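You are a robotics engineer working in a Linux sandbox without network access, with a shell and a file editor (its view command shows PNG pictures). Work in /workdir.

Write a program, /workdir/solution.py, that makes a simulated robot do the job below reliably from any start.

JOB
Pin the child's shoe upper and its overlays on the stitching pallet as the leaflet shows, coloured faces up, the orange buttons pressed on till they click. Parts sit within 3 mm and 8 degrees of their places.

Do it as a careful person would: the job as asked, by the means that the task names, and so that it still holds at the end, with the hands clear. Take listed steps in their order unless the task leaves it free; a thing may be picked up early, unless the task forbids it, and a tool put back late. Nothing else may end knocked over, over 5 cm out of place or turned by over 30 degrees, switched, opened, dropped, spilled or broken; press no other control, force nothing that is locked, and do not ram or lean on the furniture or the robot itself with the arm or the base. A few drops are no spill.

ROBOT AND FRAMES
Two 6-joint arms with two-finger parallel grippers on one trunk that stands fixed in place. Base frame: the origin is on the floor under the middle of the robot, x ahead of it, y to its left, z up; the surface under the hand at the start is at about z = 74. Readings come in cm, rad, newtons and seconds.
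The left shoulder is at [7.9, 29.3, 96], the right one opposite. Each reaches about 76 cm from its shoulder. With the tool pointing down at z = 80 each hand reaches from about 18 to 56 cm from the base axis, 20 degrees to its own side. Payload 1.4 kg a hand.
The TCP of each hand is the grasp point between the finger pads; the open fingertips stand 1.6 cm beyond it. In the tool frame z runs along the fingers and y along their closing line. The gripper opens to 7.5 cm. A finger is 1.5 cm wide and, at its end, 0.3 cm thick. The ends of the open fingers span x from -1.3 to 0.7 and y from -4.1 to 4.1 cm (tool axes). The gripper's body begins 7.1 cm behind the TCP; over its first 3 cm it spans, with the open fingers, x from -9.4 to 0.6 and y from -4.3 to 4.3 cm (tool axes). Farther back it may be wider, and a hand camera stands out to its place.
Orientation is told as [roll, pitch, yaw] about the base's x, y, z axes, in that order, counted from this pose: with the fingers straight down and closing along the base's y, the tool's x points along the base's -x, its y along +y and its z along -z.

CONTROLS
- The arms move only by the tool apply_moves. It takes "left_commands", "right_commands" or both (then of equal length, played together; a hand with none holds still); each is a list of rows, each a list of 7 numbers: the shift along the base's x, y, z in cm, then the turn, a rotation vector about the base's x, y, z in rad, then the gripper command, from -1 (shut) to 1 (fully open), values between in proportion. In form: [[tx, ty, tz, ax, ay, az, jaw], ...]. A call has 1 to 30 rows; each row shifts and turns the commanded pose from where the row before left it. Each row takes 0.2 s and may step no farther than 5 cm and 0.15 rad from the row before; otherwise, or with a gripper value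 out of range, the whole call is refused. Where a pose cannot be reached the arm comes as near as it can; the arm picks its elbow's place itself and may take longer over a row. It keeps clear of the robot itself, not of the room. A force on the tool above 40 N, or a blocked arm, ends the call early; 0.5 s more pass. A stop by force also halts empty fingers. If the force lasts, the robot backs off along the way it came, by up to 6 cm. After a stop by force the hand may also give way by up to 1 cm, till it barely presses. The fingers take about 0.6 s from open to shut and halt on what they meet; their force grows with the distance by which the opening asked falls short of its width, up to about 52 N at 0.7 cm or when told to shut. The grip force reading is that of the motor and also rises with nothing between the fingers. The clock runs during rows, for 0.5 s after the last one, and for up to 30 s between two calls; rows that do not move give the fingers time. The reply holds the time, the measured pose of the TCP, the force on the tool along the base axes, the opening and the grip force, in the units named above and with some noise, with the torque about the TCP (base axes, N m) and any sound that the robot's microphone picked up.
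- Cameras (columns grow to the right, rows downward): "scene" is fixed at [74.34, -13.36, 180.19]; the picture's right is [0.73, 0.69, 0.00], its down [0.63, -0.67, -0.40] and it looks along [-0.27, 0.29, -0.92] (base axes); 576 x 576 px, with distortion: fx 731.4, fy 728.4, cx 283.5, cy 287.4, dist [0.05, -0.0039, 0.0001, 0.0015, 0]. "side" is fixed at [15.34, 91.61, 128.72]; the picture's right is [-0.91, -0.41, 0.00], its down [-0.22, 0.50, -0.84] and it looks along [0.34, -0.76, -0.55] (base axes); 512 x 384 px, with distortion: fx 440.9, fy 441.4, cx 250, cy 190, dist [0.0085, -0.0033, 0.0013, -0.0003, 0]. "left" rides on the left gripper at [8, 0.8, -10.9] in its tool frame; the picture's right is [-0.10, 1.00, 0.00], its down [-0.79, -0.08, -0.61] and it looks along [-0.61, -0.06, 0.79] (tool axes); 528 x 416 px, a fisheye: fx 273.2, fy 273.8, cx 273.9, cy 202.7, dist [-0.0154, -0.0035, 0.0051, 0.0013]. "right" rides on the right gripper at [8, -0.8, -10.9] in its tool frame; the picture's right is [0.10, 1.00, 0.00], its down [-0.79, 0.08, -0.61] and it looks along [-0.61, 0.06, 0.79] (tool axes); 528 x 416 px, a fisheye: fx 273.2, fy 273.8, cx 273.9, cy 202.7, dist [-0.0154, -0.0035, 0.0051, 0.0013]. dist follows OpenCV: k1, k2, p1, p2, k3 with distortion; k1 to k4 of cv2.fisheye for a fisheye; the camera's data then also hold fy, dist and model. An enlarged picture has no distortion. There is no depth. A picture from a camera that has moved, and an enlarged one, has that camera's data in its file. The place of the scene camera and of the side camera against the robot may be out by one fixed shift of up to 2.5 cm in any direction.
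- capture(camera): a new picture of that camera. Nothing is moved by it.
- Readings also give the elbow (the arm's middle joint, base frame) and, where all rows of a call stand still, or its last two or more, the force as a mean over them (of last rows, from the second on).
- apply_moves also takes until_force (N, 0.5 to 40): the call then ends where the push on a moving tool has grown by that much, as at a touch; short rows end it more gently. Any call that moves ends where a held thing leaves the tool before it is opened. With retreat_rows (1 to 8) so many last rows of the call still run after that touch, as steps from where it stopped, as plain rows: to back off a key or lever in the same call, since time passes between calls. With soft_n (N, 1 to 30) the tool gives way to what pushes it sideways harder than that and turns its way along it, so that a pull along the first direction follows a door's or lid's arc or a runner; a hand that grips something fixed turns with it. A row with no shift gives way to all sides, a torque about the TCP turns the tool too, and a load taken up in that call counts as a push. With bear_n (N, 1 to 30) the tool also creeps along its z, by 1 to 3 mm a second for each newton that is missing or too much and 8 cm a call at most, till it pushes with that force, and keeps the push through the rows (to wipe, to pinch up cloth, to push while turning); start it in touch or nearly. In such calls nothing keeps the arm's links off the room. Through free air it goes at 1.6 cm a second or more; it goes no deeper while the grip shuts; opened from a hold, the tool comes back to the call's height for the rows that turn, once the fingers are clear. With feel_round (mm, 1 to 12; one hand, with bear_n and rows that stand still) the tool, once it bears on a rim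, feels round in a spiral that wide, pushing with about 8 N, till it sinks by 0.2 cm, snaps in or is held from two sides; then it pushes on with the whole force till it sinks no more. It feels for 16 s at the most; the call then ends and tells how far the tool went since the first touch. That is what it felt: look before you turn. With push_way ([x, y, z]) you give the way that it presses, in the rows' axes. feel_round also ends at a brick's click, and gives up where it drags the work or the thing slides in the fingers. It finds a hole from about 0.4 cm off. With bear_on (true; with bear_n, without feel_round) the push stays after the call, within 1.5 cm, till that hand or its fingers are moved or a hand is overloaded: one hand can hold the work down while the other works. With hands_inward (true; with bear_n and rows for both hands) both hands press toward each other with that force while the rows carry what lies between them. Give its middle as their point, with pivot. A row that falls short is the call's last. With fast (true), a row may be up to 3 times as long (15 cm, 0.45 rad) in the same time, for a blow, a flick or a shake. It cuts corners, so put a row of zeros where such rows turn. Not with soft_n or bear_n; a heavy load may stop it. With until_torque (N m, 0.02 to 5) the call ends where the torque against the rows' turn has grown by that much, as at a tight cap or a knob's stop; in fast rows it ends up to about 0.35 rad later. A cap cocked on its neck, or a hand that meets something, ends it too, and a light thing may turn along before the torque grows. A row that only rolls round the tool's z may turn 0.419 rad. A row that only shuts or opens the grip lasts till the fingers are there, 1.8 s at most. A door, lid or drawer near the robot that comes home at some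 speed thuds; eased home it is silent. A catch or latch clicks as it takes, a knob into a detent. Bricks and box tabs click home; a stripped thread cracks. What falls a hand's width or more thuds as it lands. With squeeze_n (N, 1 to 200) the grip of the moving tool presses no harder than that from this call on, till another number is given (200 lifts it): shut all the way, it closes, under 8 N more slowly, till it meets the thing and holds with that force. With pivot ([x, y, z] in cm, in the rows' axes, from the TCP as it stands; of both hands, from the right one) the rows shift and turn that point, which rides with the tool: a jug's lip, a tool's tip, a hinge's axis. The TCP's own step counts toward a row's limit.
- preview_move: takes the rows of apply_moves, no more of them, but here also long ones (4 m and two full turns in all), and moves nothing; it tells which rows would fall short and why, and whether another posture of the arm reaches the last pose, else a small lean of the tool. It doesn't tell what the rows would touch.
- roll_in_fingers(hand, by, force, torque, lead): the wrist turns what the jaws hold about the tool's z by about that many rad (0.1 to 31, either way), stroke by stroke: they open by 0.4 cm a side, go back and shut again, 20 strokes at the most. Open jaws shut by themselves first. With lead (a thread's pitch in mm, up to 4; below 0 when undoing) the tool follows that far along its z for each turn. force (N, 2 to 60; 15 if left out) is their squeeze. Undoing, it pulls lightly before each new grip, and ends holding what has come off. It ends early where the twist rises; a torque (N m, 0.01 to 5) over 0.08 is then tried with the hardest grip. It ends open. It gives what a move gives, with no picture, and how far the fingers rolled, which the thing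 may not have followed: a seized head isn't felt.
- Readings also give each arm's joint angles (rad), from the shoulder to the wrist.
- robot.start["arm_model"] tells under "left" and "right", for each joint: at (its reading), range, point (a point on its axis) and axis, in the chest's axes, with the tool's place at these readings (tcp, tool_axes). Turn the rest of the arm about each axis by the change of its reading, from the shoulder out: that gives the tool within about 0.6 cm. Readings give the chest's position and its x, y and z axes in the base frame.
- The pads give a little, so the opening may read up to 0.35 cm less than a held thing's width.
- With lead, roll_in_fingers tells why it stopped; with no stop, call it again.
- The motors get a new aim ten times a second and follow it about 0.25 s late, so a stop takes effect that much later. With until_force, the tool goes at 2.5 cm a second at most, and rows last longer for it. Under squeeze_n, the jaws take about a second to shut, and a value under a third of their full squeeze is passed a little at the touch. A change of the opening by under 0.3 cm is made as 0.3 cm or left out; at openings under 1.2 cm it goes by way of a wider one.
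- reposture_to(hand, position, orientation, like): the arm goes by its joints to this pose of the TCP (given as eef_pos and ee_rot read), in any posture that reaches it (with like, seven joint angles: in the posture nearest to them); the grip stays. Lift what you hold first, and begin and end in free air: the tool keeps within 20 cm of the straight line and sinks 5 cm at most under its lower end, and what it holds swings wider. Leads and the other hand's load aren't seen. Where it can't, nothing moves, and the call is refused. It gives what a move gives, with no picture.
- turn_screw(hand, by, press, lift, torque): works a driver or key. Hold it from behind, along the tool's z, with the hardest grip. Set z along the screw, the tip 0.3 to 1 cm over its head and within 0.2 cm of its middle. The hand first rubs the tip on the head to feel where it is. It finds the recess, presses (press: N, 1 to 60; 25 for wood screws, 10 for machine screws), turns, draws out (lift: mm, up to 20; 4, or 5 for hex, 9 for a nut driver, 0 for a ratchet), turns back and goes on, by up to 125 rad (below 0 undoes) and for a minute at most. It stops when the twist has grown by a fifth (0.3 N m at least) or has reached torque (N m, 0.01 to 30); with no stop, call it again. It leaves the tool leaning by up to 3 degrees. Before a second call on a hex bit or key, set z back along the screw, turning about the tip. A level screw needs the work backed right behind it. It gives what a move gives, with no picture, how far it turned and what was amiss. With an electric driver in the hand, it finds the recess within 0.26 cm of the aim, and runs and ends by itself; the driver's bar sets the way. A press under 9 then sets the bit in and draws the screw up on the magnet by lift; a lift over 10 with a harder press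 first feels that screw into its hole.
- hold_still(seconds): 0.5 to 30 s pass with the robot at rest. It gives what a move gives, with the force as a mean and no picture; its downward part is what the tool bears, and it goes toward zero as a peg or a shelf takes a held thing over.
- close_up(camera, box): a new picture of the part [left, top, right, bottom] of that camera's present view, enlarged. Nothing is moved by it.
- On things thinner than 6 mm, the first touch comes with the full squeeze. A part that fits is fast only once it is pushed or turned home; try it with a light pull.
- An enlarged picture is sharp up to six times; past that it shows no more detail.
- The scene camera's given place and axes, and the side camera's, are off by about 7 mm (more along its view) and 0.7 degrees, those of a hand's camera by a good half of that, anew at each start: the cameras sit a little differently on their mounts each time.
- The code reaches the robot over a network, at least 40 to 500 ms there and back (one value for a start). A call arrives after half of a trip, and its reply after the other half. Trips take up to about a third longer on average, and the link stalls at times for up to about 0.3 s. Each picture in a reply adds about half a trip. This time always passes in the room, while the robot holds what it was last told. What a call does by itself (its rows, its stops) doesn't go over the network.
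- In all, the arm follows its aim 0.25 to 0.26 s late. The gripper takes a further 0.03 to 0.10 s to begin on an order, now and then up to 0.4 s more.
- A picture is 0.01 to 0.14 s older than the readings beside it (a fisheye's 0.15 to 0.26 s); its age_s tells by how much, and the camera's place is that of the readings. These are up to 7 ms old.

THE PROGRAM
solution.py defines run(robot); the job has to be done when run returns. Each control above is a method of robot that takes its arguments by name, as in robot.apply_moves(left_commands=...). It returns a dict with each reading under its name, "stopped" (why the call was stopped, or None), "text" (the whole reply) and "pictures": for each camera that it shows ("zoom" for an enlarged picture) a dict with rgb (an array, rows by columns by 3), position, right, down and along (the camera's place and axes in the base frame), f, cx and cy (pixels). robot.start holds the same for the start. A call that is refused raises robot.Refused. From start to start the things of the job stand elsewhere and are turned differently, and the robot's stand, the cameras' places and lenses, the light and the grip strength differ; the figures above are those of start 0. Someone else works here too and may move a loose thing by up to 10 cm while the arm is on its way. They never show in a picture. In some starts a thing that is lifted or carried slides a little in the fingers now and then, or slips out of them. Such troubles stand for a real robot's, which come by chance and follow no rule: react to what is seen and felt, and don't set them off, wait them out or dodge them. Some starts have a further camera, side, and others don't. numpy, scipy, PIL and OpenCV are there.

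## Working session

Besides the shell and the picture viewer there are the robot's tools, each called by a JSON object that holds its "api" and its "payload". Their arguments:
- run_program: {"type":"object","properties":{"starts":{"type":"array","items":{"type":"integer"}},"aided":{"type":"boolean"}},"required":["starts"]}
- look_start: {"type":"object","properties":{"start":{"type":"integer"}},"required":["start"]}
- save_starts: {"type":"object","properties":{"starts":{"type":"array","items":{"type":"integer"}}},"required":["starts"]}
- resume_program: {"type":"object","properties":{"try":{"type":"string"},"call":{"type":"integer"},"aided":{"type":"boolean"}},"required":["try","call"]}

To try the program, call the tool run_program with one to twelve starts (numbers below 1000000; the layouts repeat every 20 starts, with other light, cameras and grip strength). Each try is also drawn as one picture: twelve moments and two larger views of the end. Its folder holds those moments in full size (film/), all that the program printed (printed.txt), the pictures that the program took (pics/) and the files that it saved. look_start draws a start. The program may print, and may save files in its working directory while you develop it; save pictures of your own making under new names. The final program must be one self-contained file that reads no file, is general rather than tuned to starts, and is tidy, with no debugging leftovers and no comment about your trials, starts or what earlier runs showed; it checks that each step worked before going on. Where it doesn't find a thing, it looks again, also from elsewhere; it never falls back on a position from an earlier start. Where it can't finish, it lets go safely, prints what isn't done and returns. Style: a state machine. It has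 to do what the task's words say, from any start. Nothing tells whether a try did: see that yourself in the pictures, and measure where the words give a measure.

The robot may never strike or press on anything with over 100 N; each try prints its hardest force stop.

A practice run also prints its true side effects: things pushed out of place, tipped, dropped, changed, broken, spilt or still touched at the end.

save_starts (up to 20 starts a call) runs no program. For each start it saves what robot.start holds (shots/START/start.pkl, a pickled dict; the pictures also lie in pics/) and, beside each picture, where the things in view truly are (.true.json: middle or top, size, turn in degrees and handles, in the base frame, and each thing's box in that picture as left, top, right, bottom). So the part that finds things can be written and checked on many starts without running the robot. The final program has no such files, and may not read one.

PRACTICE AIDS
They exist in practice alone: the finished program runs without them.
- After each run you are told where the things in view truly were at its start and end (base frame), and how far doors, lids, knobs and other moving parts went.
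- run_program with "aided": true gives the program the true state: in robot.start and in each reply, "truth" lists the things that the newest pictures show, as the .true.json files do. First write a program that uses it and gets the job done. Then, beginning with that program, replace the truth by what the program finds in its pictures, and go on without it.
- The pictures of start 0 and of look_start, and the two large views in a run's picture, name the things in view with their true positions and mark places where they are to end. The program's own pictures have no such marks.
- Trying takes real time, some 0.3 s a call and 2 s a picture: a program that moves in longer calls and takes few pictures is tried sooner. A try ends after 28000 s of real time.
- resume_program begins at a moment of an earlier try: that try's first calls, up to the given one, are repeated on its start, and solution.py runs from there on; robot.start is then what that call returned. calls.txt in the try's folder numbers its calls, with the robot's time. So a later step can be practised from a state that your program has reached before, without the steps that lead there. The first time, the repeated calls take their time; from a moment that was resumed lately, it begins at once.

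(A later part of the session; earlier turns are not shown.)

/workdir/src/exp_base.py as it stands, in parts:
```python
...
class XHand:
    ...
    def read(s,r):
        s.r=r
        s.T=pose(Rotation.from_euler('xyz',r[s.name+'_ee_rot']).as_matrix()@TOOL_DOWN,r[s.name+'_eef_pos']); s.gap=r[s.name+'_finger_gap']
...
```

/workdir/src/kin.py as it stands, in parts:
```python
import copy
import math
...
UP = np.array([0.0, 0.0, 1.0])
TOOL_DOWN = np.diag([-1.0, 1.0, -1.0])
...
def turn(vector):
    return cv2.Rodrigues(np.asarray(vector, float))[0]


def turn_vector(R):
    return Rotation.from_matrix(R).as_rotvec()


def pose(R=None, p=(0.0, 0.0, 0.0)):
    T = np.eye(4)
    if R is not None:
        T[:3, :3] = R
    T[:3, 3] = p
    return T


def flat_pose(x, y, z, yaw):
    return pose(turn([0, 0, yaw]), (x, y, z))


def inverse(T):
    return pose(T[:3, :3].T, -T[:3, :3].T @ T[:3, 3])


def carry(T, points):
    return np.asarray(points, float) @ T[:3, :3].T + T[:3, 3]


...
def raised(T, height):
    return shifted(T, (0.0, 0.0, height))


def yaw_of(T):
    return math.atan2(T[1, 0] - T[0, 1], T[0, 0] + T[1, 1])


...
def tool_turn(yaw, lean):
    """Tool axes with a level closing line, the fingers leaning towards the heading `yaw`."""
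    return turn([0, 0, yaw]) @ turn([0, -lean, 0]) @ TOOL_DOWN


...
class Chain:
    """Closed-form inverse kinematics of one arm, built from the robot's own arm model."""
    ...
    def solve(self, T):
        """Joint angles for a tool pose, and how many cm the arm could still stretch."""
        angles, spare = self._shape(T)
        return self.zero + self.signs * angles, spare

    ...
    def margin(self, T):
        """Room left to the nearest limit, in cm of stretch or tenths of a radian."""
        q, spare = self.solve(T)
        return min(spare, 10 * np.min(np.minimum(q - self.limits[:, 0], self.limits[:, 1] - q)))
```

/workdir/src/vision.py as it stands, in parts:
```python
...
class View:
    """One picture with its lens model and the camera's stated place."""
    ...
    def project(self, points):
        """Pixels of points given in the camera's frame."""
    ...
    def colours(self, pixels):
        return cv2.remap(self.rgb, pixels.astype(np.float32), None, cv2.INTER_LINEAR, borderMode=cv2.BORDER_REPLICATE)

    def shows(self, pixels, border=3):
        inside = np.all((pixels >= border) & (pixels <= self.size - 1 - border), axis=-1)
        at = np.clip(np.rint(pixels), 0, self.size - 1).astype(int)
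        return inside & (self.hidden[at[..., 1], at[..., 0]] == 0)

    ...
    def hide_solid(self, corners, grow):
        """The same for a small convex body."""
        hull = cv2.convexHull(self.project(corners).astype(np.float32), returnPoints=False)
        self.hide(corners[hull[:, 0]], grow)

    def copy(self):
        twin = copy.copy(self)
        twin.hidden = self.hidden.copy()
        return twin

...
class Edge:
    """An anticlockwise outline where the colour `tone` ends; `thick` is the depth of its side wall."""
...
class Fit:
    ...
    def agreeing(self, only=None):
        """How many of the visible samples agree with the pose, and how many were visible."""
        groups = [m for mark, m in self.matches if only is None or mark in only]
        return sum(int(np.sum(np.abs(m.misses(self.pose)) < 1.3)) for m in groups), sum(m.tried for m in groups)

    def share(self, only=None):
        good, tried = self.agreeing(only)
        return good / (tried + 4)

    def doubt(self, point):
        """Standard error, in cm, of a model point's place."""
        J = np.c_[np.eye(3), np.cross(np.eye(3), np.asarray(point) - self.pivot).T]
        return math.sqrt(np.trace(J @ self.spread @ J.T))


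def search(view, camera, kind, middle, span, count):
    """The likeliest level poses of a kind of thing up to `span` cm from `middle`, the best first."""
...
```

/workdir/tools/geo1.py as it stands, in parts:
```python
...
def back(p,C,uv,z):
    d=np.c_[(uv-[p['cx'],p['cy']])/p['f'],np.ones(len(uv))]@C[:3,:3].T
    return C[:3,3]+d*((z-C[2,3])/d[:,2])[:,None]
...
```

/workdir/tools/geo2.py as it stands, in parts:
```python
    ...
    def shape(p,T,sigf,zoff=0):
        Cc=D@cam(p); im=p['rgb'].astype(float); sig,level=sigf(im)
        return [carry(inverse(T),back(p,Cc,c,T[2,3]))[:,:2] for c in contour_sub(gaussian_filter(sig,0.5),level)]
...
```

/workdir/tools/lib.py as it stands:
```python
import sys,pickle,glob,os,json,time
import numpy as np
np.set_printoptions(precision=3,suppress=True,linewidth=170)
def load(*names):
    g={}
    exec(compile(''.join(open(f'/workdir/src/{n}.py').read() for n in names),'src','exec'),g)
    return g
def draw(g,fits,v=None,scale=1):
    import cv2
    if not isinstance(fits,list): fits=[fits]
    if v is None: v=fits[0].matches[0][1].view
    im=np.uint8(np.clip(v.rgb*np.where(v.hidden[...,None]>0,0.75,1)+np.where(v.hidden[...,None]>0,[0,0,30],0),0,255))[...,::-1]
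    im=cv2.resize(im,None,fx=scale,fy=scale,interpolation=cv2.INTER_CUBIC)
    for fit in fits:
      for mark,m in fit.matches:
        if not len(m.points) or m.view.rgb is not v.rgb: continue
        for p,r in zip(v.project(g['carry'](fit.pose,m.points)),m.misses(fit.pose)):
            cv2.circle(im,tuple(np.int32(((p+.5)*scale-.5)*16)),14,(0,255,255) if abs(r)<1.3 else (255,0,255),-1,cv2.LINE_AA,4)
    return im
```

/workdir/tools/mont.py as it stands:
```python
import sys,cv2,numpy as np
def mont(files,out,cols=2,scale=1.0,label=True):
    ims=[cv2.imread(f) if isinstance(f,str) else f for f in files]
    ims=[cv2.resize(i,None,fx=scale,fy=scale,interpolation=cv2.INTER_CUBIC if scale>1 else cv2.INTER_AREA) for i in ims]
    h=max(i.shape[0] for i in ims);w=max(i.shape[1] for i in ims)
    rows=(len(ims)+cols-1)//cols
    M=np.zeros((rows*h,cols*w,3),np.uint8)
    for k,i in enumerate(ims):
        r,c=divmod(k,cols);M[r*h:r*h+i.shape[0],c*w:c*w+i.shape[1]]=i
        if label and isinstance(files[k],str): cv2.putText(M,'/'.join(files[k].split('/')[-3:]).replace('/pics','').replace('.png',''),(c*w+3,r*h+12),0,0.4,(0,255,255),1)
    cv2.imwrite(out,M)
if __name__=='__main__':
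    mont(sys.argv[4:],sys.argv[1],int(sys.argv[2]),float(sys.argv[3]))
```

```bash
cd /workdir && cat > src/hand.py <<'E'


# ---------------------------------------------------------------- one arm with its gripper and camera

OPEN = 7.5
FINGER_CORNER = np.array([0.65, 0.0, 1.6])
FINGER_FACE = pose(np.array([[0.0, 0, 1], [1, 0, 0], [0, 1, 0]]), (0.65, 0, 0))
JOINT_FRICTION = np.array([3.0, 7.0, 6.5, 6.0, 2.0, 4.0]) * 1e-3


def finger_marks(gap):
    marks = []
    for line, step in (([(1.38, -2.7), (0.843, -1.38)], 0.1), ([(0.75, -1.1), (0.323, 1.4)], 0.1),
                       ([(0.2, 1.6), (0.08, 1.6)], 0.03)):
        line = np.array(line) + [gap / 2, 0]
        marks += [Edge(side, 0, 0, dark, step, 0.08, closed=False) for side in (line, (line * [-1, 1])[::-1])]
    return marks


def finger_slices(gap):
    """Convex slices of both fingers, as corners in the tool's frame."""
    z = np.array([1.6, 0.2, -1.2, -2.7, -4.2, -5.7, -7.2])
    outer = gap / 2 + np.interp(-z, [-1.6, 1.2, 2.7, 7.2], [0.3, 0.77, 1.38, 3.5])
    far = -0.55 - 0.9 * (1.6 - z)
    cuts = np.array([[(0.65, o, h), (0.65, gap / 2, h), (f, gap / 2, h)] for h, o, f in zip(z, outer, far)])
    return [np.vstack(cuts[k:k + 2]) * [1, side, 1] for k in range(len(z) - 1) for side in (-1, 1)]


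class Blocked(Exception):
    """A move in free air was stopped."""


class Hand:
    """Moves are given as true tool poses; the readings' tilt and the joints' friction are allowed for."""

    def __init__(self, robot, side):
        self.robot, self.side = robot, side
        self.chain = Chain(robot.start["arm_model"][side], np.array(robot.start["chest position"]))
        self.note(robot.start)
        self.aim, self.jaw, self.sag = self.read, 1.0, np.zeros(6)
        self.level = np.eye(3)
        self.mount = inverse(self.read) @ View(robot.start["pictures"][side]).place
        self.calibrated = False

    def note(self, reply):
        self.reply = reply
        self.read = pose(Rotation.from_euler("xyz", reply[self.side + "_ee_rot"]).as_matrix() @ TOOL_DOWN,
                         reply[self.side + "_eef_pos"])
        self.gap = reply[self.side + "_finger_gap"]

    @property
    def tool(self):
        return pose(self.level @ self.read[:3, :3], self.read[:3, 3])

    @property
    def camera(self):
        return self.tool @ self.mount

    def as_read(self, T):
        return pose(self.level.T @ T[:3, :3], T[:3, 3])

    def joints(self, T):
        return self.chain.solve(T)[0]

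    def room(self, T):
        return self.chain.margin(self.as_read(T))

    # ---- moving

    def play(self, poses, **options):
        """Takes the commanded pose through `poses`, a row each; tells whether they all ran."""
        rows = [[*map(float, b[:3, 3] - a[:3, 3]), *map(float, turn_vector(b[:3, :3] @ a[:3, :3].T)), self.jaw]
                for a, b in zip([self.aim] + poses, poses)]
        for first in range(0, len(rows), 30):
            self.note(self.robot.apply_moves(**{self.side + "_commands": rows[first:first + 30]}, **options))
            if self.reply["stopped"]:
                self.aim = self.chain.tool(self.joints(self.read) + self.sag)
                return False
        self.aim = poses[-1]
        return True

    def between(self, a, b, pace):
        """Poses from a to b that swing with the joints, at a steadily changing height."""
        qa, qb = self.joints(a), self.joints(b)
        length = np.linalg.norm(b[:3, 3] - a[:3, 3])
        for count in itertools.count(max(1, math.ceil(length / pace))):
            poses = [self.chain.tool(qa + (qb - qa) * k / count) for k in range(1, count)] + [b]
            for k, T in enumerate(poses[:-1], 1):
                T[2, 3] = a[2, 3] + (b[2, 3] - a[2, 3]) * k / count
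            steps = [inverse(p) @ q for p, q in zip([a] + poses, poses)]
            if all(np.linalg.norm(s[:3, 3]) < 4.8 and np.linalg.norm(turn_vector(s[:3, :3])) < 0.14 for s in steps):
                return poses

    def move(self, goal, via=(), pace=3.5, **options):
        """One move to a true pose, each joint led on by what its friction will hold it back."""
        via, goal = [self.as_read(T) for T in via], self.as_read(goal)
        start, end = self.joints(via[-1] if via else self.read), self.joints(goal)
        lead = np.where(np.abs(end - start) > 7e-4, self.sag + np.sign(end - start) * JOINT_FRICTION,
                        self.sag if via else self.joints(self.aim) - start)
        stops = [self.aim] + via + [self.chain.tool(end + lead)]
        poses = [T for a, b in zip(stops, stops[1:]) for T in self.between(a, b, pace)]
        return self.play(poses + poses[-1:], **options)

    def go(self, goal, via=(), pace=3.5, within=None):
        """A move through free air; with `within` (cm) it is corrected till the readings are that near."""
        for _ in range(4 if within else 1):
            if not self.move(goal, via, pace):
                raise Blocked(self.reply["stopped"])
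            lag = self.joints(self.aim) - self.joints(self.read)
            self.sag = np.clip(self.sag, lag - 1.3 * JOINT_FRICTION, lag + 1.3 * JOINT_FRICTION)
            via = ()
            if within and np.linalg.norm(self.read[:3, 3] - goal[:3, 3]) < within:
                return

    def travel(self, goal, height, pace=3.5):
        """Up to `height`, across, and down to the goal."""
        here = self.tool
        far = np.linalg.norm((goal - here)[:2, 3]) > 2 or np.linalg.norm(turn_vector(goal[:3, :3] @ here[:3, :3].T)) > 0.3
        via = [raised(T, height - T[2, 3]) for T in (here, goal) if far and T[2, 3] < height - 0.5]
        self.go(goal, via, pace)

    def open_to(self, gap, squeeze=None):
        self.jaw = float(np.clip(2 * gap / OPEN - 1, -1, 1))
        self.play([self.aim], **({"squeeze_n": squeeze} if squeeze else {}))

    # ---- looking

    def masked(self, reply):
        view = View(next(iter(reply["pictures"].values())))
        view.bare = view.copy()
        for corners in finger_slices(self.gap):
            view.hide_solid(carry(inverse(self.mount), corners), 0.06 if self.calibrated else 0.5)
        return view

    def look(self):
        return self.masked(self.robot.capture(camera=self.side))

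    def zoom(self, wide, points):
        """An enlarged picture of points given in the camera's frame."""
        pixels = wide.project(points)
        half = min(max(44, 0.55 * np.ptp(pixels, axis=0).max() + 10), wide.size.min() / 2)
        middle = np.clip((pixels.min(axis=0) + pixels.max(axis=0)) / 2, half, wide.size - half)
        box = [int(v) for v in (*(middle - half), *(middle + half))]
        return self.masked(self.robot.close_up(camera=self.side, box=box))

    def calibrate(self, wide):
        """Finds how the camera sits on the hand from the outline of the open fingers."""
        marks, guess = finger_marks(self.gap), inverse(self.mount) @ FINGER_FACE
        views = [wide.bare, self.zoom(wide, carry(guess, np.vstack([m.points for m in marks]))).bare]
        fit = max((Fit(views, marks, guess @ pose(p=(x, y, 0)), [0.5, 0.5, 0.5, 0.002, 0.002, 0.002], 0.5)
                   for x in (-0.6, 0, 0.6) for y in (-0.5, 0, 0.5)), key=Fit.share)
        if fit.share() > 0.7:
            self.mount, self.calibrated = FINGER_FACE @ inverse(fit.pose), True

    def take_as_level(self, fit):
        """Corrects the readings' tilt by a thing that is known to lie level."""
        normal = (self.camera @ fit.pose)[:3, 2]
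        self.level = turn(np.cross(normal, UP)) @ self.level
E
sed -i 's/^import copy$/import copy\nimport itertools/' src/kin.py
cat > tools/hc1.py <<'E'
from lib import *
from mont import mont
g=load('kin','vision','shapes','hand'); globals().update(g)
run=sys.argv[1]
L=pickle.load(open(f'runs/{run}/log.pkl','rb'))
class R:
    def __init__(s): s.start=pickle.load(open(f'shots/{run.split("start")[1]}/start.pkl','rb'))
    def capture(s,camera): return {'pictures':{'a':L[s.i]}}
    def close_up(s,camera,box): return {'pictures':{'a':L[s.j]}}
r=R(); H={k:Hand(r,k) for k in('left','right')}
ims=[]
def at(i,j):
    r.i,r.j=i,j; h=H[L[i]['cam']]; h.read=L[i]['T']; h.gap=L[i]['gap']
    if not h.calibrated: h.calibrate(h.look()); print('cal',h.calibrated,h.mount[:3,3])
    return h,[h.look(),h.masked(r.close_up(0,0))]
for i,j,kinds in ((8,9,[(PALLET,75,1),(BUTTON,75.3,3)]),(22,23,[(VAMP,76.1,1)]),(24,25,[(EYESTAY,75.8,2),(PANEL,75.8,2),(TOE_CAP,75.8,1)]),(27,28,[(TOE_CAP,75.8,1),(PANEL,75.8,2)])):
    h,vs=at(i,j); fs=[]
    for k,z,n in kinds:
        t0=time.time()
        for T in search(vs[0],h.camera,k,(*h.tool[:2,3],z),22 if k is BUTTON else 10,n):
            f=Fit(vs,k.marks,inverse(h.camera)@T,[.7,.7,.7,.04,.04,.1],0.7); fs.append(f)
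            W=h.camera@f.pose
            print(k.name,'%.2f'%f.share(),[f.agreeing([m]) for m in k.marks],W[:3,3],np.degrees(W[:2,2]),'%.1f'%np.degrees(yaw_of(W)),'doubt %.3f'%f.doubt((0,0,0)),'%.1fs'%(time.time()-t0))
        if k is PALLET: h.take_as_level(f)
    ims+=[draw(g,fs,v) for v in vs]
mont(ims,'/tmp/m.png',4,.9)
E
python3 tools/hc1.py 004_start2
```

```text
cal True [  8.089   1.115 -10.754]
pallet 0.89 [(141, 154)] [46.765 15.9   75.107] [-2.995 -0.892] 5.1 doubt 0.020 0.1s
button 0.94 [(207, 217)] [44.777 31.911 74.566] [0.95  2.172] -0.6 doubt 0.057 0.1s
button 0.96 [(110, 110)] [34.736 -2.337 74.4  ] [ 0.14  -0.564] 0.3 doubt 0.129 0.1s
button 0.85 [(97, 110)] [33.372 34.522 74.729] [-0.622 -1.112] -0.4 doubt 0.114 0.2s
vamp 0.87 [(163, 183)] [50.93  45.396 76.207] [ 1.161 -2.328] -86.5 doubt 0.010 0.3s
cal True [  7.768  -0.931 -11.166]
eyestay 0.94 [(212, 220), (56, 60)] [48.734 -7.701 75.992] [3.161 0.495] 92.9 doubt 0.019 0.2s
eyestay 0.99 [(220, 220), (120, 120)] [43.722 -7.945 75.735] [1.031 0.165] 92.9 doubt 0.012 0.4s
side panel 0.83 [(118, 138), (0, 0)] [ 54.487 -11.827  76.357] [-2.929 -0.32 ] -176.7 doubt 0.193 0.3s
side panel 0.93 [(97, 100), (0, 0)] [54.326 -2.962 76.115] [-0.563  0.366] 3.1 doubt 0.086 0.4s
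toe cap 0.21 [(24, 112), (0, 0)] [42.648  1.11  76.118] [-0.408  0.839] -169.9 doubt 0.435 0.4s
toe cap 0.88 [(159, 181), (35, 36)] [60.53  -7.532 76.66 ] [-3.549  0.504] -88.3 doubt 0.017 0.4s
side panel 0.93 [(129, 134), (0, 0)] [54.608 -3.065 76.057] [-2.453  0.621] 1.7 doubt 0.037 0.3s
side panel 0.95 [(104, 106), (0, 0)] [ 54.679 -12.074  76.4  ] [-0.681  1.772] -179.0 doubt 0.022 0.3s
```

View /tmp/m.png

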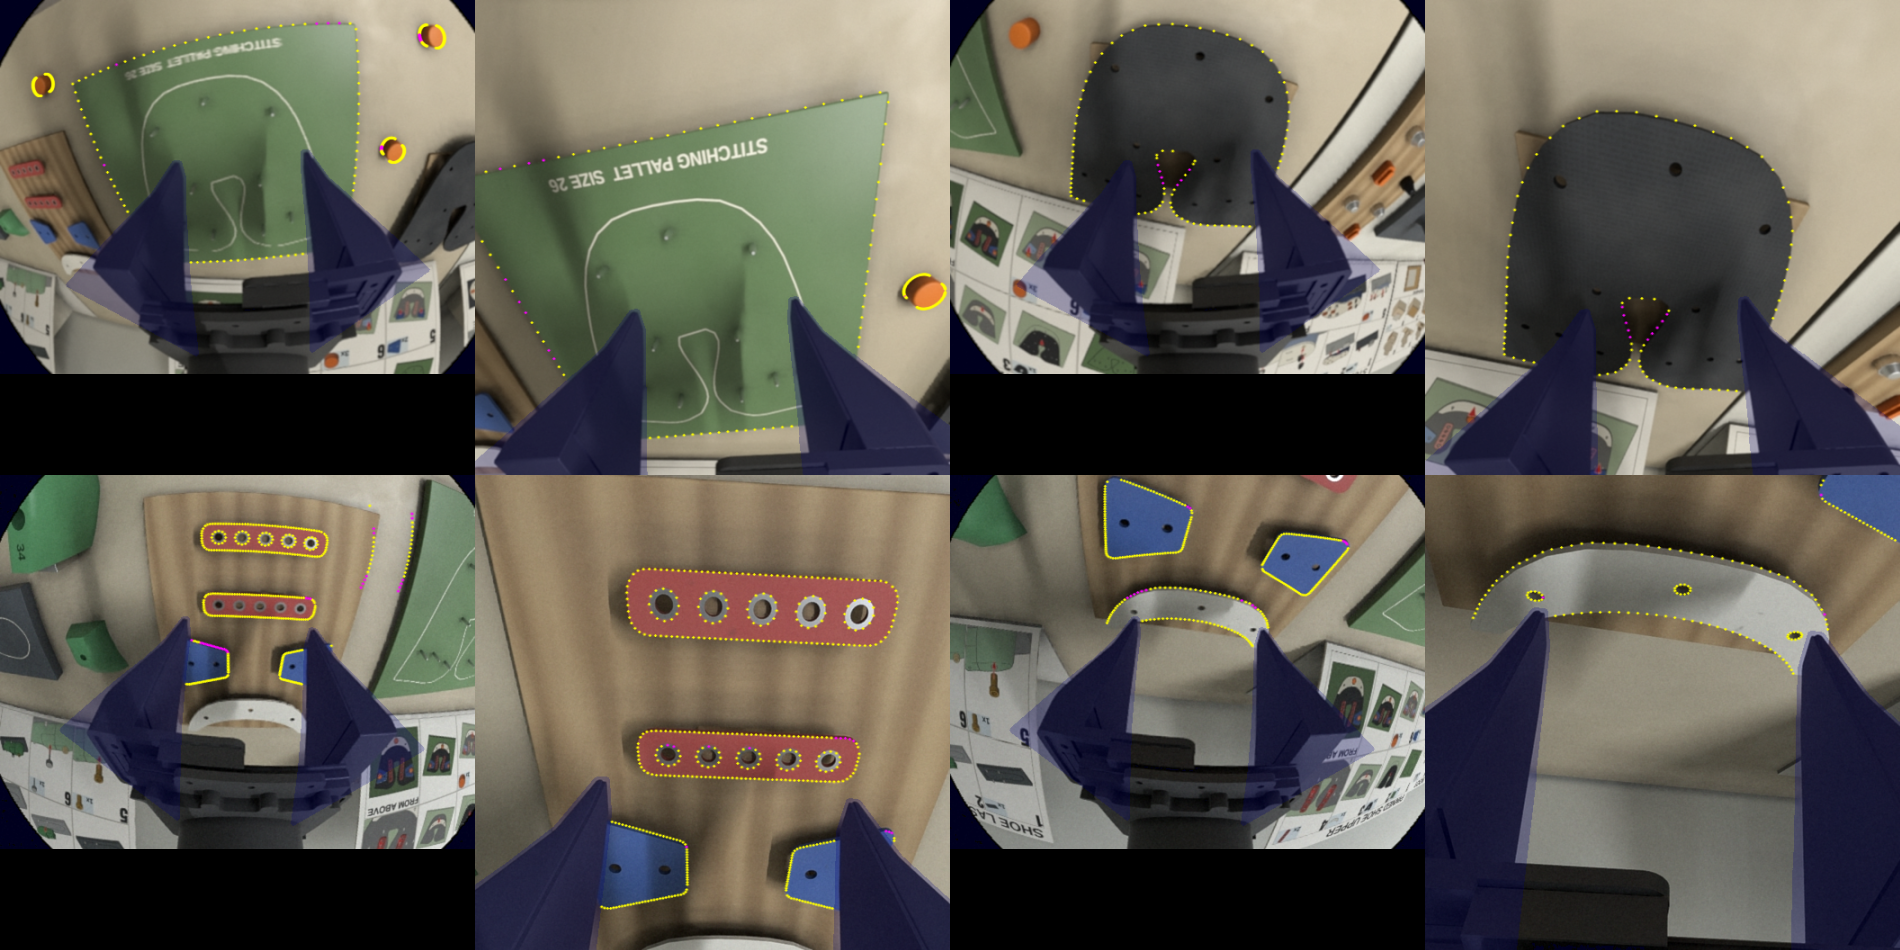

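```bash
cd /workdir && cat > src/plan.py <<'E'


# ---------------------------------------------------------------- choosing an arm and a grip

def seat_between(first, second, z, turned=0.0):
    along = PINS[second] - PINS[first]
    return flat_pose(*(PINS[first] + along / 2), z, math.atan2(along[1], along[0]) + turned)


LAYER = VAMP.thick + PANEL.thick
STAGES = [(VAMP, [flat_pose(0, 0, VAMP.thick, 0)]),
          (TOE_CAP, [flat_pose(*PINS[0], LAYER, 0)]),
          (EYESTAY, [seat_between(3, 5, LAYER), seat_between(4, 6, LAYER)]),
          (PANEL, [seat_between(7, 9, LAYER, -math.pi / 2), seat_between(8, 10, LAYER, -math.pi / 2)]),
          (BUTTON, [flat_pose(*PINS[k], LAYER + BUTTON.thick, 0) for k in (0, 9, 10)])]
LEANS = {0: 0.0, 10: 0.2, 20: 0.8, 28: 2.0, 36: 4.5}
HOVER = 6.0


class Hold:
    """One way for one hand to pinch a kind of thing; `tool` is the tool's pose in the thing's frame."""

    def __init__(self, hand, kind, grip, flip, lean):
        middle, heading, self.width, cost = grip
        self.hand, self.lean, self.cost = hand, lean, cost + LEANS[lean]
        self.dip = {VAMP: 0.55, BUTTON: 0.9}.get(kind, 0.45)
        yaw = math.radians(heading - 90 + 180 * flip)
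        R = tool_turn(yaw, math.radians(lean))
        ahead = np.interp(lean, [0, 10, 20, 30, 40], [0.75, 0.7, 0.65, 0.55, 0.4] if kind is BUTTON else [0.7, 0.65, 0.45, 0.25, 0.1])
        corner = np.array([middle[0] - ahead * math.cos(yaw), middle[1] - ahead * math.sin(yaw), -self.dip])
        self.tool = pose(R, corner - R @ FINGER_CORNER)

    def strain(self, place):
        """A cost that grows as the arm nears its limits with the thing at this place."""
        T = place @ self.tool
        room = self.hand.room(T)
        if room > 0.4:
            room = min(room, self.hand.room(raised(T, HOVER)) + 0.3)
        return 4 / room if room > 0.4 else math.inf


def holds_of(hands, kind):
    return [Hold(hand, kind, grip, flip, lean) for hand in hands for grip in kind.grips for flip in (0, 1) for lean in LEANS]


def turned_alike(kind, place):
    """The poses in which a thing looks just as it does at this place."""
    count = min(kind.symmetry, 12)
    return [place @ flat_pose(0, 0, 0, 2 * math.pi * k / count) for k in range(count)]
E
cat > tools/plan1.py <<'E'
from lib import *
g=load('kin','vision','shapes','hand','plan'); globals().update(g)
names={'stitching pallet':PALLET,'mesh vamp':VAMP,'toe cap':TOE_CAP,'eyestay':EYESTAY,'side panel':PANEL,'clamp button':BUTTON}
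def true_pose(t):
    k=names[t['name']]; yaw=np.radians(t['yaw']+(90 if k is EYESTAY else 0))
    c=(k.outline.min(0)+k.outline.max(0))/2
    return flat_pose(*t['centre'][:2],75 if k is PALLET else t['foot_top_z'][1],yaw)@pose(p=(-c[0],-c[1],0))
class R: pass
if __name__=='__main__':
  for s in range(20):
    r=R(); r.start=pickle.load(open(f'shots/{s}/start.pkl','rb')); tr=json.load(open(f'shots/{s}/pics/000_scene.true.json'))['things']
    hands=[Hand(r,k) for k in('left','right')]
    th=[(names[t['name']],true_pose(t)) for t in tr if t['name'] in names]
    pal=[p for k,p in th if k is PALLET][0]
    out=[]
    for kind,seats in STAGES:
        H=holds_of(hands,kind); src=[p for k,p in th if k is kind]; seats=list(seats)
        while src:
            A=np.array([[h.cost+h.strain(p) for h in H] for p in src])
            B=np.array([[min(h.strain(T) for T in turned_alike(kind,pal@q)) if np.isfinite(A[:,i]).any() else np.inf for i,h in enumerate(H)] for q in seats])
            C=A[:,None]+B[None]; i,j,k=np.unravel_index(np.argmin(C),C.shape)
            out.append('%s:%s%d/%.1f'%(kind.name[:2],H[k].hand.side[0],H[k].lean,C[i,j,k]) if np.isfinite(C[i,j,k]) else kind.name[:2]+':---(%d)'%np.isfinite(A[i]).any())
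            src.pop(i); seats.pop(j)
    print(s,'(%.0f,%.0f)'%tuple(pal[:2,3]),' '.join(out))
E
python3 tools/plan1.py
```

```text
0 (46,23) va:l10/1.3 to:---(1) ey:l10/1.4 ey:l20/1.9 si:l20/2.8 si:l36/6.6 bu:l10/1.0 bu:l10/1.2 bu:l10/1.4
1 (54,6) va:l20/2.0 to:r36/7.2 ey:l36/6.5 ey:r36/7.2 si:r36/7.8 si:---(1) bu:l0/1.4 bu:l20/2.6 bu:r36/5.8
2 (46,16) va:l10/1.5 to:---(0) ey:l20/3.1 ey:l36/6.1 si:l36/11.9 si:---(1) bu:l0/1.0 bu:l10/1.2 bu:l20/1.8
3 (52,16) va:l20/2.1 to:r36/16.5 ey:l20/2.6 ey:l28/4.4 si:l36/7.3 si:---(1) bu:l10/1.1 bu:l20/1.9 bu:l28/3.3
4 (45,12) va:l10/1.3 to:r20/3.4 ey:l20/2.8 ey:l28/4.0 si:l28/4.6 si:---(1) bu:l0/1.0 bu:l10/1.2 bu:l0/1.9
5 (41,23) va:l10/1.2 to:r36/9.1 ey:l10/1.5 ey:l20/2.0 si:l20/2.4 si:l36/6.5 bu:l0/1.0 bu:l10/1.2 bu:l0/1.3
6 (44,11) va:l10/1.1 to:r20/3.2 ey:l20/3.0 ey:r28/3.9 si:r28/3.9 si:---(1) bu:l0/1.1 bu:l10/1.2 bu:l28/3.5
7 (50,2) va:l20/1.9 to:r28/4.9 ey:r28/3.8 ey:r36/7.6 si:r20/3.5 si:---(1) bu:l10/1.2 bu:r20/2.3 bu:l20/2.4
8 (49,21) va:l10/1.2 to:---(1) ey:l10/1.5 ey:l20/2.1 si:l20/3.1 si:l36/6.8 bu:l0/1.0 bu:l20/1.7 bu:l20/2.4
9 (44,6) va:l10/1.2 to:r10/1.6 ey:r20/2.6 ey:l28/3.3 si:r20/2.6 si:r36/7.5 bu:l10/1.2 bu:l0/1.4 bu:l20/2.4
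10 (46,11) va:l10/1.3 to:r36/10.3 ey:l28/4.3 ey:r28/5.5 si:r28/5.5 si:---(1) bu:l0/1.1 bu:l0/1.3 bu:l20/2.5
11 (59,23) va:l20/2.7 to:---(1) ey:l0/2.6 ey:---(1) si:l20/3.0 si:---(1) bu:l10/1.3 bu:l20/2.1 bu:l36/6.3
12 (54,12) va:---(1) to:---(1) ey:l28/3.7 ey:l36/6.7 si:r28/3.8 si:---(1) bu:l10/1.2 bu:l20/2.0 bu:l28/4.0
13 (52,1) va:l20/2.4 to:r36/10.0 ey:r28/4.3 ey:r36/7.3 si:r28/6.2 si:---(1) bu:l0/1.6 bu:l20/2.6 bu:r28/3.5
14 (48,12) va:l10/1.3 to:r28/3.7 ey:l20/2.0 ey:l20/3.2 si:l28/3.8 si:---(1) bu:l0/1.1 bu:l0/1.5 bu:l20/2.9
15 (52,12) va:l20/1.8 to:r36/8.5 ey:l28/4.0 ey:l36/7.5 si:---(1) si:---(1) bu:l0/1.2 bu:l20/2.1 bu:l28/3.4
16 (53,11) va:l20/1.8 to:r36/8.5 ey:l28/4.0 ey:l36/6.8 si:l36/9.9 si:---(1) bu:l10/1.2 bu:l20/2.3 bu:l28/4.1
17 (54,7) va:l20/2.2 to:r36/10.0 ey:l36/7.2 ey:r36/8.6 si:r36/11.4 si:---(1) bu:l10/1.3 bu:l20/3.0 bu:---(0)
18 (41,22) va:l10/1.2 to:r36/6.8 ey:l10/1.3 ey:l10/1.8 si:l20/2.3 si:l28/5.2 bu:l0/1.0 bu:l0/1.1 bu:l10/1.2
19 (54,17) va:l20/1.7 to:---(0) ey:l28/3.3 ey:l28/5.1 si:l36/6.4 si:---(1) bu:l10/1.1 bu:l20/2.2 bu:l28/3.4
```

```bash
cd /workdir && cat > tools/plan2.py <<'E'
from plan1 import *
TOE_CAP.grips+= [((s*6.3,3.55),90+s*a,1.45,4.) for s in(-1,1) for a in (52,62,72)]
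LEANS[40]=8
for s in range(20):
    r=R(); r.start=pickle.load(open(f'shots/{s}/start.pkl','rb')); tr=json.load(open(f'shots/{s}/pics/000_scene.true.json'))['things']
    hands=[Hand(r,k) for k in('left','right')]
    th=[(names[t['name']],true_pose(t)) for t in tr if t['name'] in names]
    pal=[p for k,p in th if k is PALLET][0]
    p=[p for k,p in th if k is TOE_CAP][0]
    o=[]
    for gi,grip in enumerate(TOE_CAP.grips):
        best=None
        for lean in LEANS:
            for h in hands:
                for f in(0,1):
                    if best is None and np.isfinite(Hold(h,TOE_CAP,grip,f,lean).strain(p)): best='%d:%s%d'%(grip[1]-90,h.side[0],lean)
        if best:o.append(best)
    far=max(((min(np.hypot(*(p[:2,3]-h.chain.base[:2])) for h in hands)) for k,p in th if k is PANEL))
    seat=[min(np.hypot(*((pal@q)[:2,3]-h.chain.base[:2])) for h in hands) for k,qs in STAGES for q in qs]
    print(s,p[:2,3].round(0),' '.join(o),'| panel %.0f'%far,'seats',np.round(seat[1:6]))
E
python3 tools/plan2.py
```

```text
0 [57. -1.] -11:r40 -23:r36 -33:r40 -43:r40 11:l40 23:l40 33:l40 43:l40 -52:r40 -62:l40 -72:l36 62:r40 72:r36 | panel 52 seats [34. 44. 44. 45. 47.]
1 [ 59. -17.] 0:r36 -11:r28 -23:r28 -33:r28 -43:r28 33:r36 43:r28 -52:r36 -62:r28 -72:r28 52:r28 62:r28 72:r28 | panel 50 seats [47. 55. 58. 55. 61.]
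2 [60. -8.] -23:r40 -33:r40 -43:r40 -52:r40 -62:r40 -72:r40 52:r40 62:r36 72:r36 | panel 55 seats [36. 45. 47. 45. 50.]
3 [59. -8.] -11:r36 -23:r36 -33:r36 -43:r36 -52:r36 -62:r36 -72:r36 52:r36 62:r36 72:r28 | panel 54 seats [42. 51. 53. 52. 56.]
4 [ 53. -13.] 0:r0 -11:r0 -23:r10 -33:r20 -43:r20 11:r0 23:r0 33:r0 43:r10 -52:r20 -62:r20 -72:r20 52:r20 62:r20 72:r20 | panel 46 seats [37. 45. 47. 46. 50.]
5 [56. -3.] 0:l40 -11:r36 -23:r36 -33:r36 -43:r36 11:l36 23:l36 33:l40 43:l40 -52:r36 -62:r36 -72:l36 52:r36 62:r28 72:r28 | panel 52 seats [29. 39. 40. 40. 42.]
6 [ 54. -13.] 0:r0 -11:r0 -23:r20 -33:r20 -43:r20 11:r0 23:r0 33:r0 43:r20 -52:r20 -62:r20 -72:r20 52:r20 62:r20 72:r20 | panel 47 seats [36. 44. 46. 44. 50.]
7 [ 58. -23.] 0:r0 -11:r0 -23:r20 -33:r20 -43:r20 11:r0 23:r0 33:r20 43:r20 -52:r28 -62:r28 -72:r20 52:r20 62:r20 72:r20 | panel 47 seats [46. 54. 55. 54. 54.]
8 [57. -2.] 0:r40 -11:r36 -23:r36 -33:r36 -43:r36 11:l40 23:l40 33:l40 -52:r40 -62:r40 -72:l36 62:r36 72:r36 | panel 53 seats [37. 46. 48. 48. 50.]
9 [ 48. -19.] 0:r0 -11:r0 -23:r0 -33:r0 -43:r0 11:r0 23:r0 33:r0 43:r0 -52:r10 -62:r10 -72:r10 52:r0 62:r0 72:r0 | panel 39 seats [39. 46. 49. 46. 52.]
10 [ 60. -12.] -23:r36 -33:r36 -43:r36 43:r36 -52:r36 -62:r36 -72:r36 52:r36 62:r36 72:r36 | panel 53 seats [38. 46. 48. 46. 51.]
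11 [56. -2.] 0:r36 -11:r36 -23:r36 -33:r36 -43:r36 11:l40 23:l40 33:l40 43:l40 -52:r36 -62:r36 -72:l36 52:r36 62:r36 72:r28 | panel 52 seats [53. 56. 51. 60. 47.]
12 [ 57. -14.] 0:r28 -11:r28 -23:r28 -33:r28 -43:r28 23:r36 33:r28 43:r28 -52:r28 -62:r28 -72:r28 52:r28 62:r20 72:r20 | panel 49 seats [58. 49. 47. 50. 44.]
13 [ 62. -22.] -23:r40 -33:r36 -43:r36 33:r36 43:r36 -52:r36 -62:r36 -72:r36 52:r36 62:r36 72:r36 | panel 51 seats [49. 56. 58. 55. 57.]
14 [ 52. -11.] 0:r0 -11:r10 -23:r10 -33:r20 -43:r20 11:r0 23:r0 33:r0 43:r0 -52:r20 -62:r20 -72:r20 52:r10 62:r10 72:r10 | panel 46 seats [40. 48. 50. 49. 53.]
15 [ 59. -12.] -11:r36 -23:r36 -33:r36 -43:r36 43:r36 -52:r36 -62:r36 -72:r36 52:r36 62:r28 72:r28 | panel 52 seats [43. 52. 54. 53. 57.]
16 [ 58. -12.] -11:r36 -23:r28 -33:r28 -43:r36 33:r36 43:r36 -52:r36 -62:r36 -72:r36 52:r28 62:r28 72:r28 | panel 51 seats [44. 53. 55. 54. 58.]
17 [ 61. -15.] -23:r36 -33:r36 -43:r36 33:r40 43:r36 -52:r36 -62:r36 -72:r36 52:r36 62:r36 72:r28 | panel 51 seats [47. 55. 57. 55. 61.]
18 [54. -3.] 0:r28 -11:r28 -23:r28 -33:r28 -43:r36 11:r28 23:l36 33:l36 43:r36 -52:r36 -62:l36 -72:l36 52:r28 62:r28 72:r20 | panel 51 seats [29. 39. 40. 40. 43.]
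19 [60. -7.] -33:r40 -43:r40 -52:r40 -62:r40 -72:r40 52:r40 62:r36 72:r36 | panel 54 seats [43. 52. 54. 53. 56.]
```

```bash
cd /workdir && cat > tools/top1.py <<'E'
from lib import *
from mont import mont
g=load('kin','vision','shapes'); globals().update(g)
ims=[]
for s in map(int,sys.argv[1:]):
    st=pickle.load(open(f'shots/{s}/start.pkl','rb')); v=View(st['pictures']['scene'])
    x,y=np.meshgrid(np.arange(80,15,-.22),np.arange(65,-50,-.22),indexing='ij')
    px=v.project(carry(inverse(v.place),np.dstack([x,y,np.full_like(x,74.5)])))
    im=np.uint8(v.colours(px)*v.shows(px)[...,None])[...,::-1].copy()
    for X in(30,50,70): cv2.line(im,(0,int((80-X)/.22)),(12,int((80-X)/.22)),(0,255,255))
    for Y in (30,-30): cv2.circle(im,(int((65-Y)/.22),int((80-6)/.22)),int(53/.22),(255,255,0))
    cv2.putText(im,str(s),(5,20),0,.7,(0,255,255),2); ims.append(im)
mont(ims,'/tmp/m.png',3)
E
python3 tools/top1.py 0 1 2 3 5 8 9 11 12 13 17 19
```

```text
(no output)
```

View /tmp/m.png

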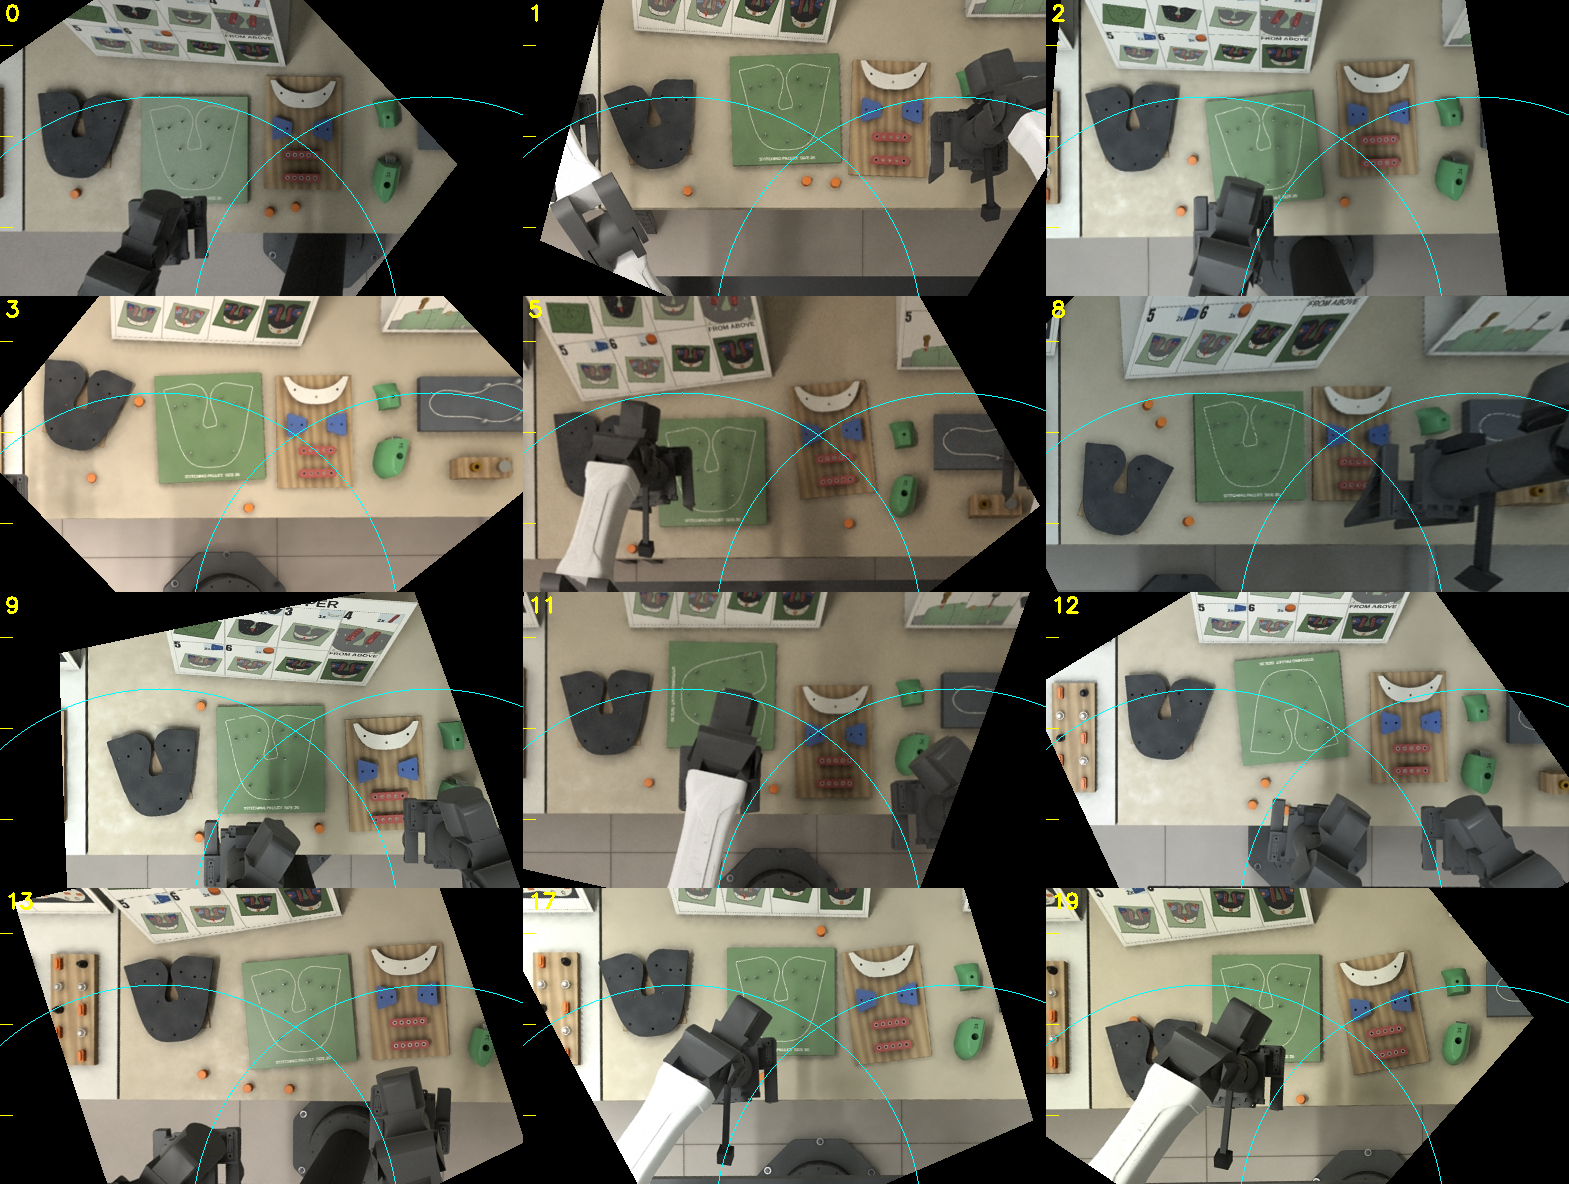

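```bash
cd /workdir && cat > /tmp/a.py <<'E'
import sys; sys.path.insert(0,'tools')
from lib import *
from mont import mont
g=load('kin','vision','shapes','hand'); globals().update(g)
class R: pass
ims=[]
for s in range(20):
    r=R(); r.start=pickle.load(open(f'shots/{s}/start.pkl','rb'))
    o=[]
    for k in('left','right'):
        h=Hand(r,k); p=r.start['pictures'][k]
        o.append('%s %s %s f%.0f %s'%(h.mount[:3,3].round(1),h.mount[:3,2].round(2),p['rgb'].shape[:2],p['f'],p.get('model')))
    p=r.start['pictures']['scene']
    print(s,*o,np.round(p['position']),p['rgb'].shape[:2],round(p['f']),list(r.start['pictures']))
    if s in(1,5,8,17,19,0): ims.append(r.start['pictures']['left']['rgb'][...,::-1])
mont(ims,'/tmp/m.png',3)
E
python3 /tmp/a.py
```

```text
0 [  8.1   0.8 -10.9] [-0.61 -0.06  0.79] (416, 528) f273 fisheye [  8.   -0.8 -11. ] [-0.61  0.06  0.79] (416, 528) f273 fisheye [ 74. -13. 180.] (576, 576) 731 ['scene', 'right', 'left', 'side']
1 [  8.    0.8 -10.9] [-0.61 -0.06  0.79] (416, 528) f273 fisheye [  8.1  -0.8 -11. ] [-0.61  0.06  0.79] (416, 528) f273 fisheye [  5.  24. 202.] (576, 576) 770 ['scene', 'right', 'left', 'side']
2 [  8.1   0.8 -10.9] [-0.61 -0.06  0.79] (416, 528) f273 fisheye [  8.   -0.8 -11. ] [-0.61  0.06  0.79] (416, 528) f273 fisheye [ 64.  16. 183.] (576, 576) 636 ['scene', 'right', 'left', 'side']
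3 [  8.    0.7 -10.9] [-0.61 -0.06  0.79] (416, 528) f273 fisheye [  8.   -0.8 -10.9] [-0.61  0.06  0.79] (416, 528) f273 fisheye [ 27.  32. 182.] (576, 576) 683 ['scene', 'right', 'left', 'side']
4 [  8.    0.8 -10.9] [-0.61 -0.06  0.79] (416, 528) f273 fisheye [  8.   -0.9 -11. ] [-0.61  0.06  0.79] (416, 528) f273 fisheye [ 21.  20. 173.] (576, 576) 592 ['scene', 'right', 'left', 'side']
5 [  8.    0.8 -10.9] [-0.61 -0.06  0.79] (416, 528) f273 fisheye [  8.   -0.7 -11. ] [-0.61  0.06  0.79] (416, 528) f273 fisheye [  5.  -9. 215.] (576, 576) 770 ['scene', 'right', 'left', 'side']
6 [  8.1   0.8 -10.9] [-0.61 -0.06  0.79] (416, 528) f273 fisheye [  8.   -0.7 -11. ] [-0.61  0.06  0.79] (416, 528) f273 fisheye [ 42.  27. 175.] (576, 576) 593 ['scene', 'right', 'left', 'side']
7 [  8.1   0.8 -10.9] [-0.61 -0.06  0.79] (416, 528) f273 fisheye [  8.1  -0.8 -10.9] [-0.61  0.06  0.79] (416, 528) f273 fisheye [ 23.  13. 175.] (576, 576) 578 ['scene', 'right', 'left', 'side']
8 [  7.9   0.8 -10.9] [-0.61 -0.06  0.79] (416, 528) f273 fisheye [  8.   -0.8 -11. ] [-0.61  0.06  0.79] (416, 528) f273 fisheye [ 18.  77. 158.] (576, 576) 544 ['scene', 'right', 'left', 'side']
9 [  8.    0.8 -10.9] [-0.61 -0.06  0.79] (416, 528) f273 fisheye [  8.   -0.8 -11. ] [-0.61  0.06  0.79] (416, 528) f273 fisheye [ 66.  11. 169.] (576, 576) 613 ['scene', 'right', 'left', 'side']
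10 [  8.    0.8 -10.9] [-0.61 -0.06  0.79] (416, 528) f273 fisheye [  7.9  -0.7 -11. ] [-0.61  0.06  0.79] (416, 528) f273 fisheye [  4. -31. 212.] (576, 576) 770 ['scene', 'right', 'left', 'side']
11 [  8.    0.9 -10.9] [-0.61 -0.06  0.79] (416, 528) f273 fisheye [  8.   -0.8 -11. ] [-0.61  0.06  0.79] (416, 528) f273 fisheye [ 27.  23. 172.] (576, 576) 563 ['scene', 'right', 'left', 'side']
12 [  8.    0.9 -10.9] [-0.61 -0.06  0.79] (416, 528) f273 fisheye [  8.   -0.8 -11. ] [-0.61  0.06  0.79] (416, 528) f273 fisheye [ 61.  20. 175.] (576, 576) 613 ['scene', 'right', 'left', 'side']
13 [  8.    0.8 -10.9] [-0.61 -0.06  0.79] (416, 528) f273 fisheye [  8.   -0.7 -11. ] [-0.61  0.06  0.79] (416, 528) f273 fisheye [ 55. -26. 169.] (576, 576) 648 ['scene', 'right', 'left', 'side']
14 [  8.    0.8 -10.9] [-0.61 -0.06  0.79] (416, 528) f273 fisheye [  8.   -0.8 -11. ] [-0.61  0.06  0.79] (416, 528) f273 fisheye [ 58.  21. 173.] (576, 576) 606 ['scene', 'right', 'left', 'side']
15 [  8.1   0.8 -10.9] [-0.61 -0.06  0.79] (416, 528) f273 fisheye [  8.1  -0.7 -11. ] [-0.61  0.06  0.79] (416, 528) f273 fisheye [ 28.  31. 171.] (576, 576) 597 ['scene', 'right', 'left', 'side']
16 [  8.    0.8 -10.9] [-0.61 -0.06  0.79] (416, 528) f273 fisheye [  8.   -0.7 -11. ] [-0.61  0.06  0.79] (416, 528) f273 fisheye [ 66.  30. 182.] (576, 576) 660 ['scene', 'right', 'left', 'side']
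17 [  8.1   0.8 -10.9] [-0.61 -0.06  0.79] (416, 528) f273 fisheye [  8.1  -0.8 -11. ] [-0.61  0.06  0.79] (416, 528) f273 fisheye [ 27.  -2. 185.] (576, 576) 692 ['scene', 'right', 'left', 'side']
18 [  8.    0.8 -10.9] [-0.61 -0.06  0.79] (416, 528) f273 fisheye [  8.   -0.8 -11. ] [-0.61  0.06  0.79] (416, 528) f273 fisheye [ 20.  28. 183.] (576, 576) 633 ['scene', 'right', 'left', 'side']
19 [  8.    0.9 -10.9] [-0.61 -0.06  0.79] (416, 528) f273 fisheye [  7.5  -0.7 -10.4] [-0.61  0.06  0.79] (416, 528) f273 fisheye [ 23. -12. 183.] (576, 576) 684 ['scene', 'right', 'left', 'side']
```

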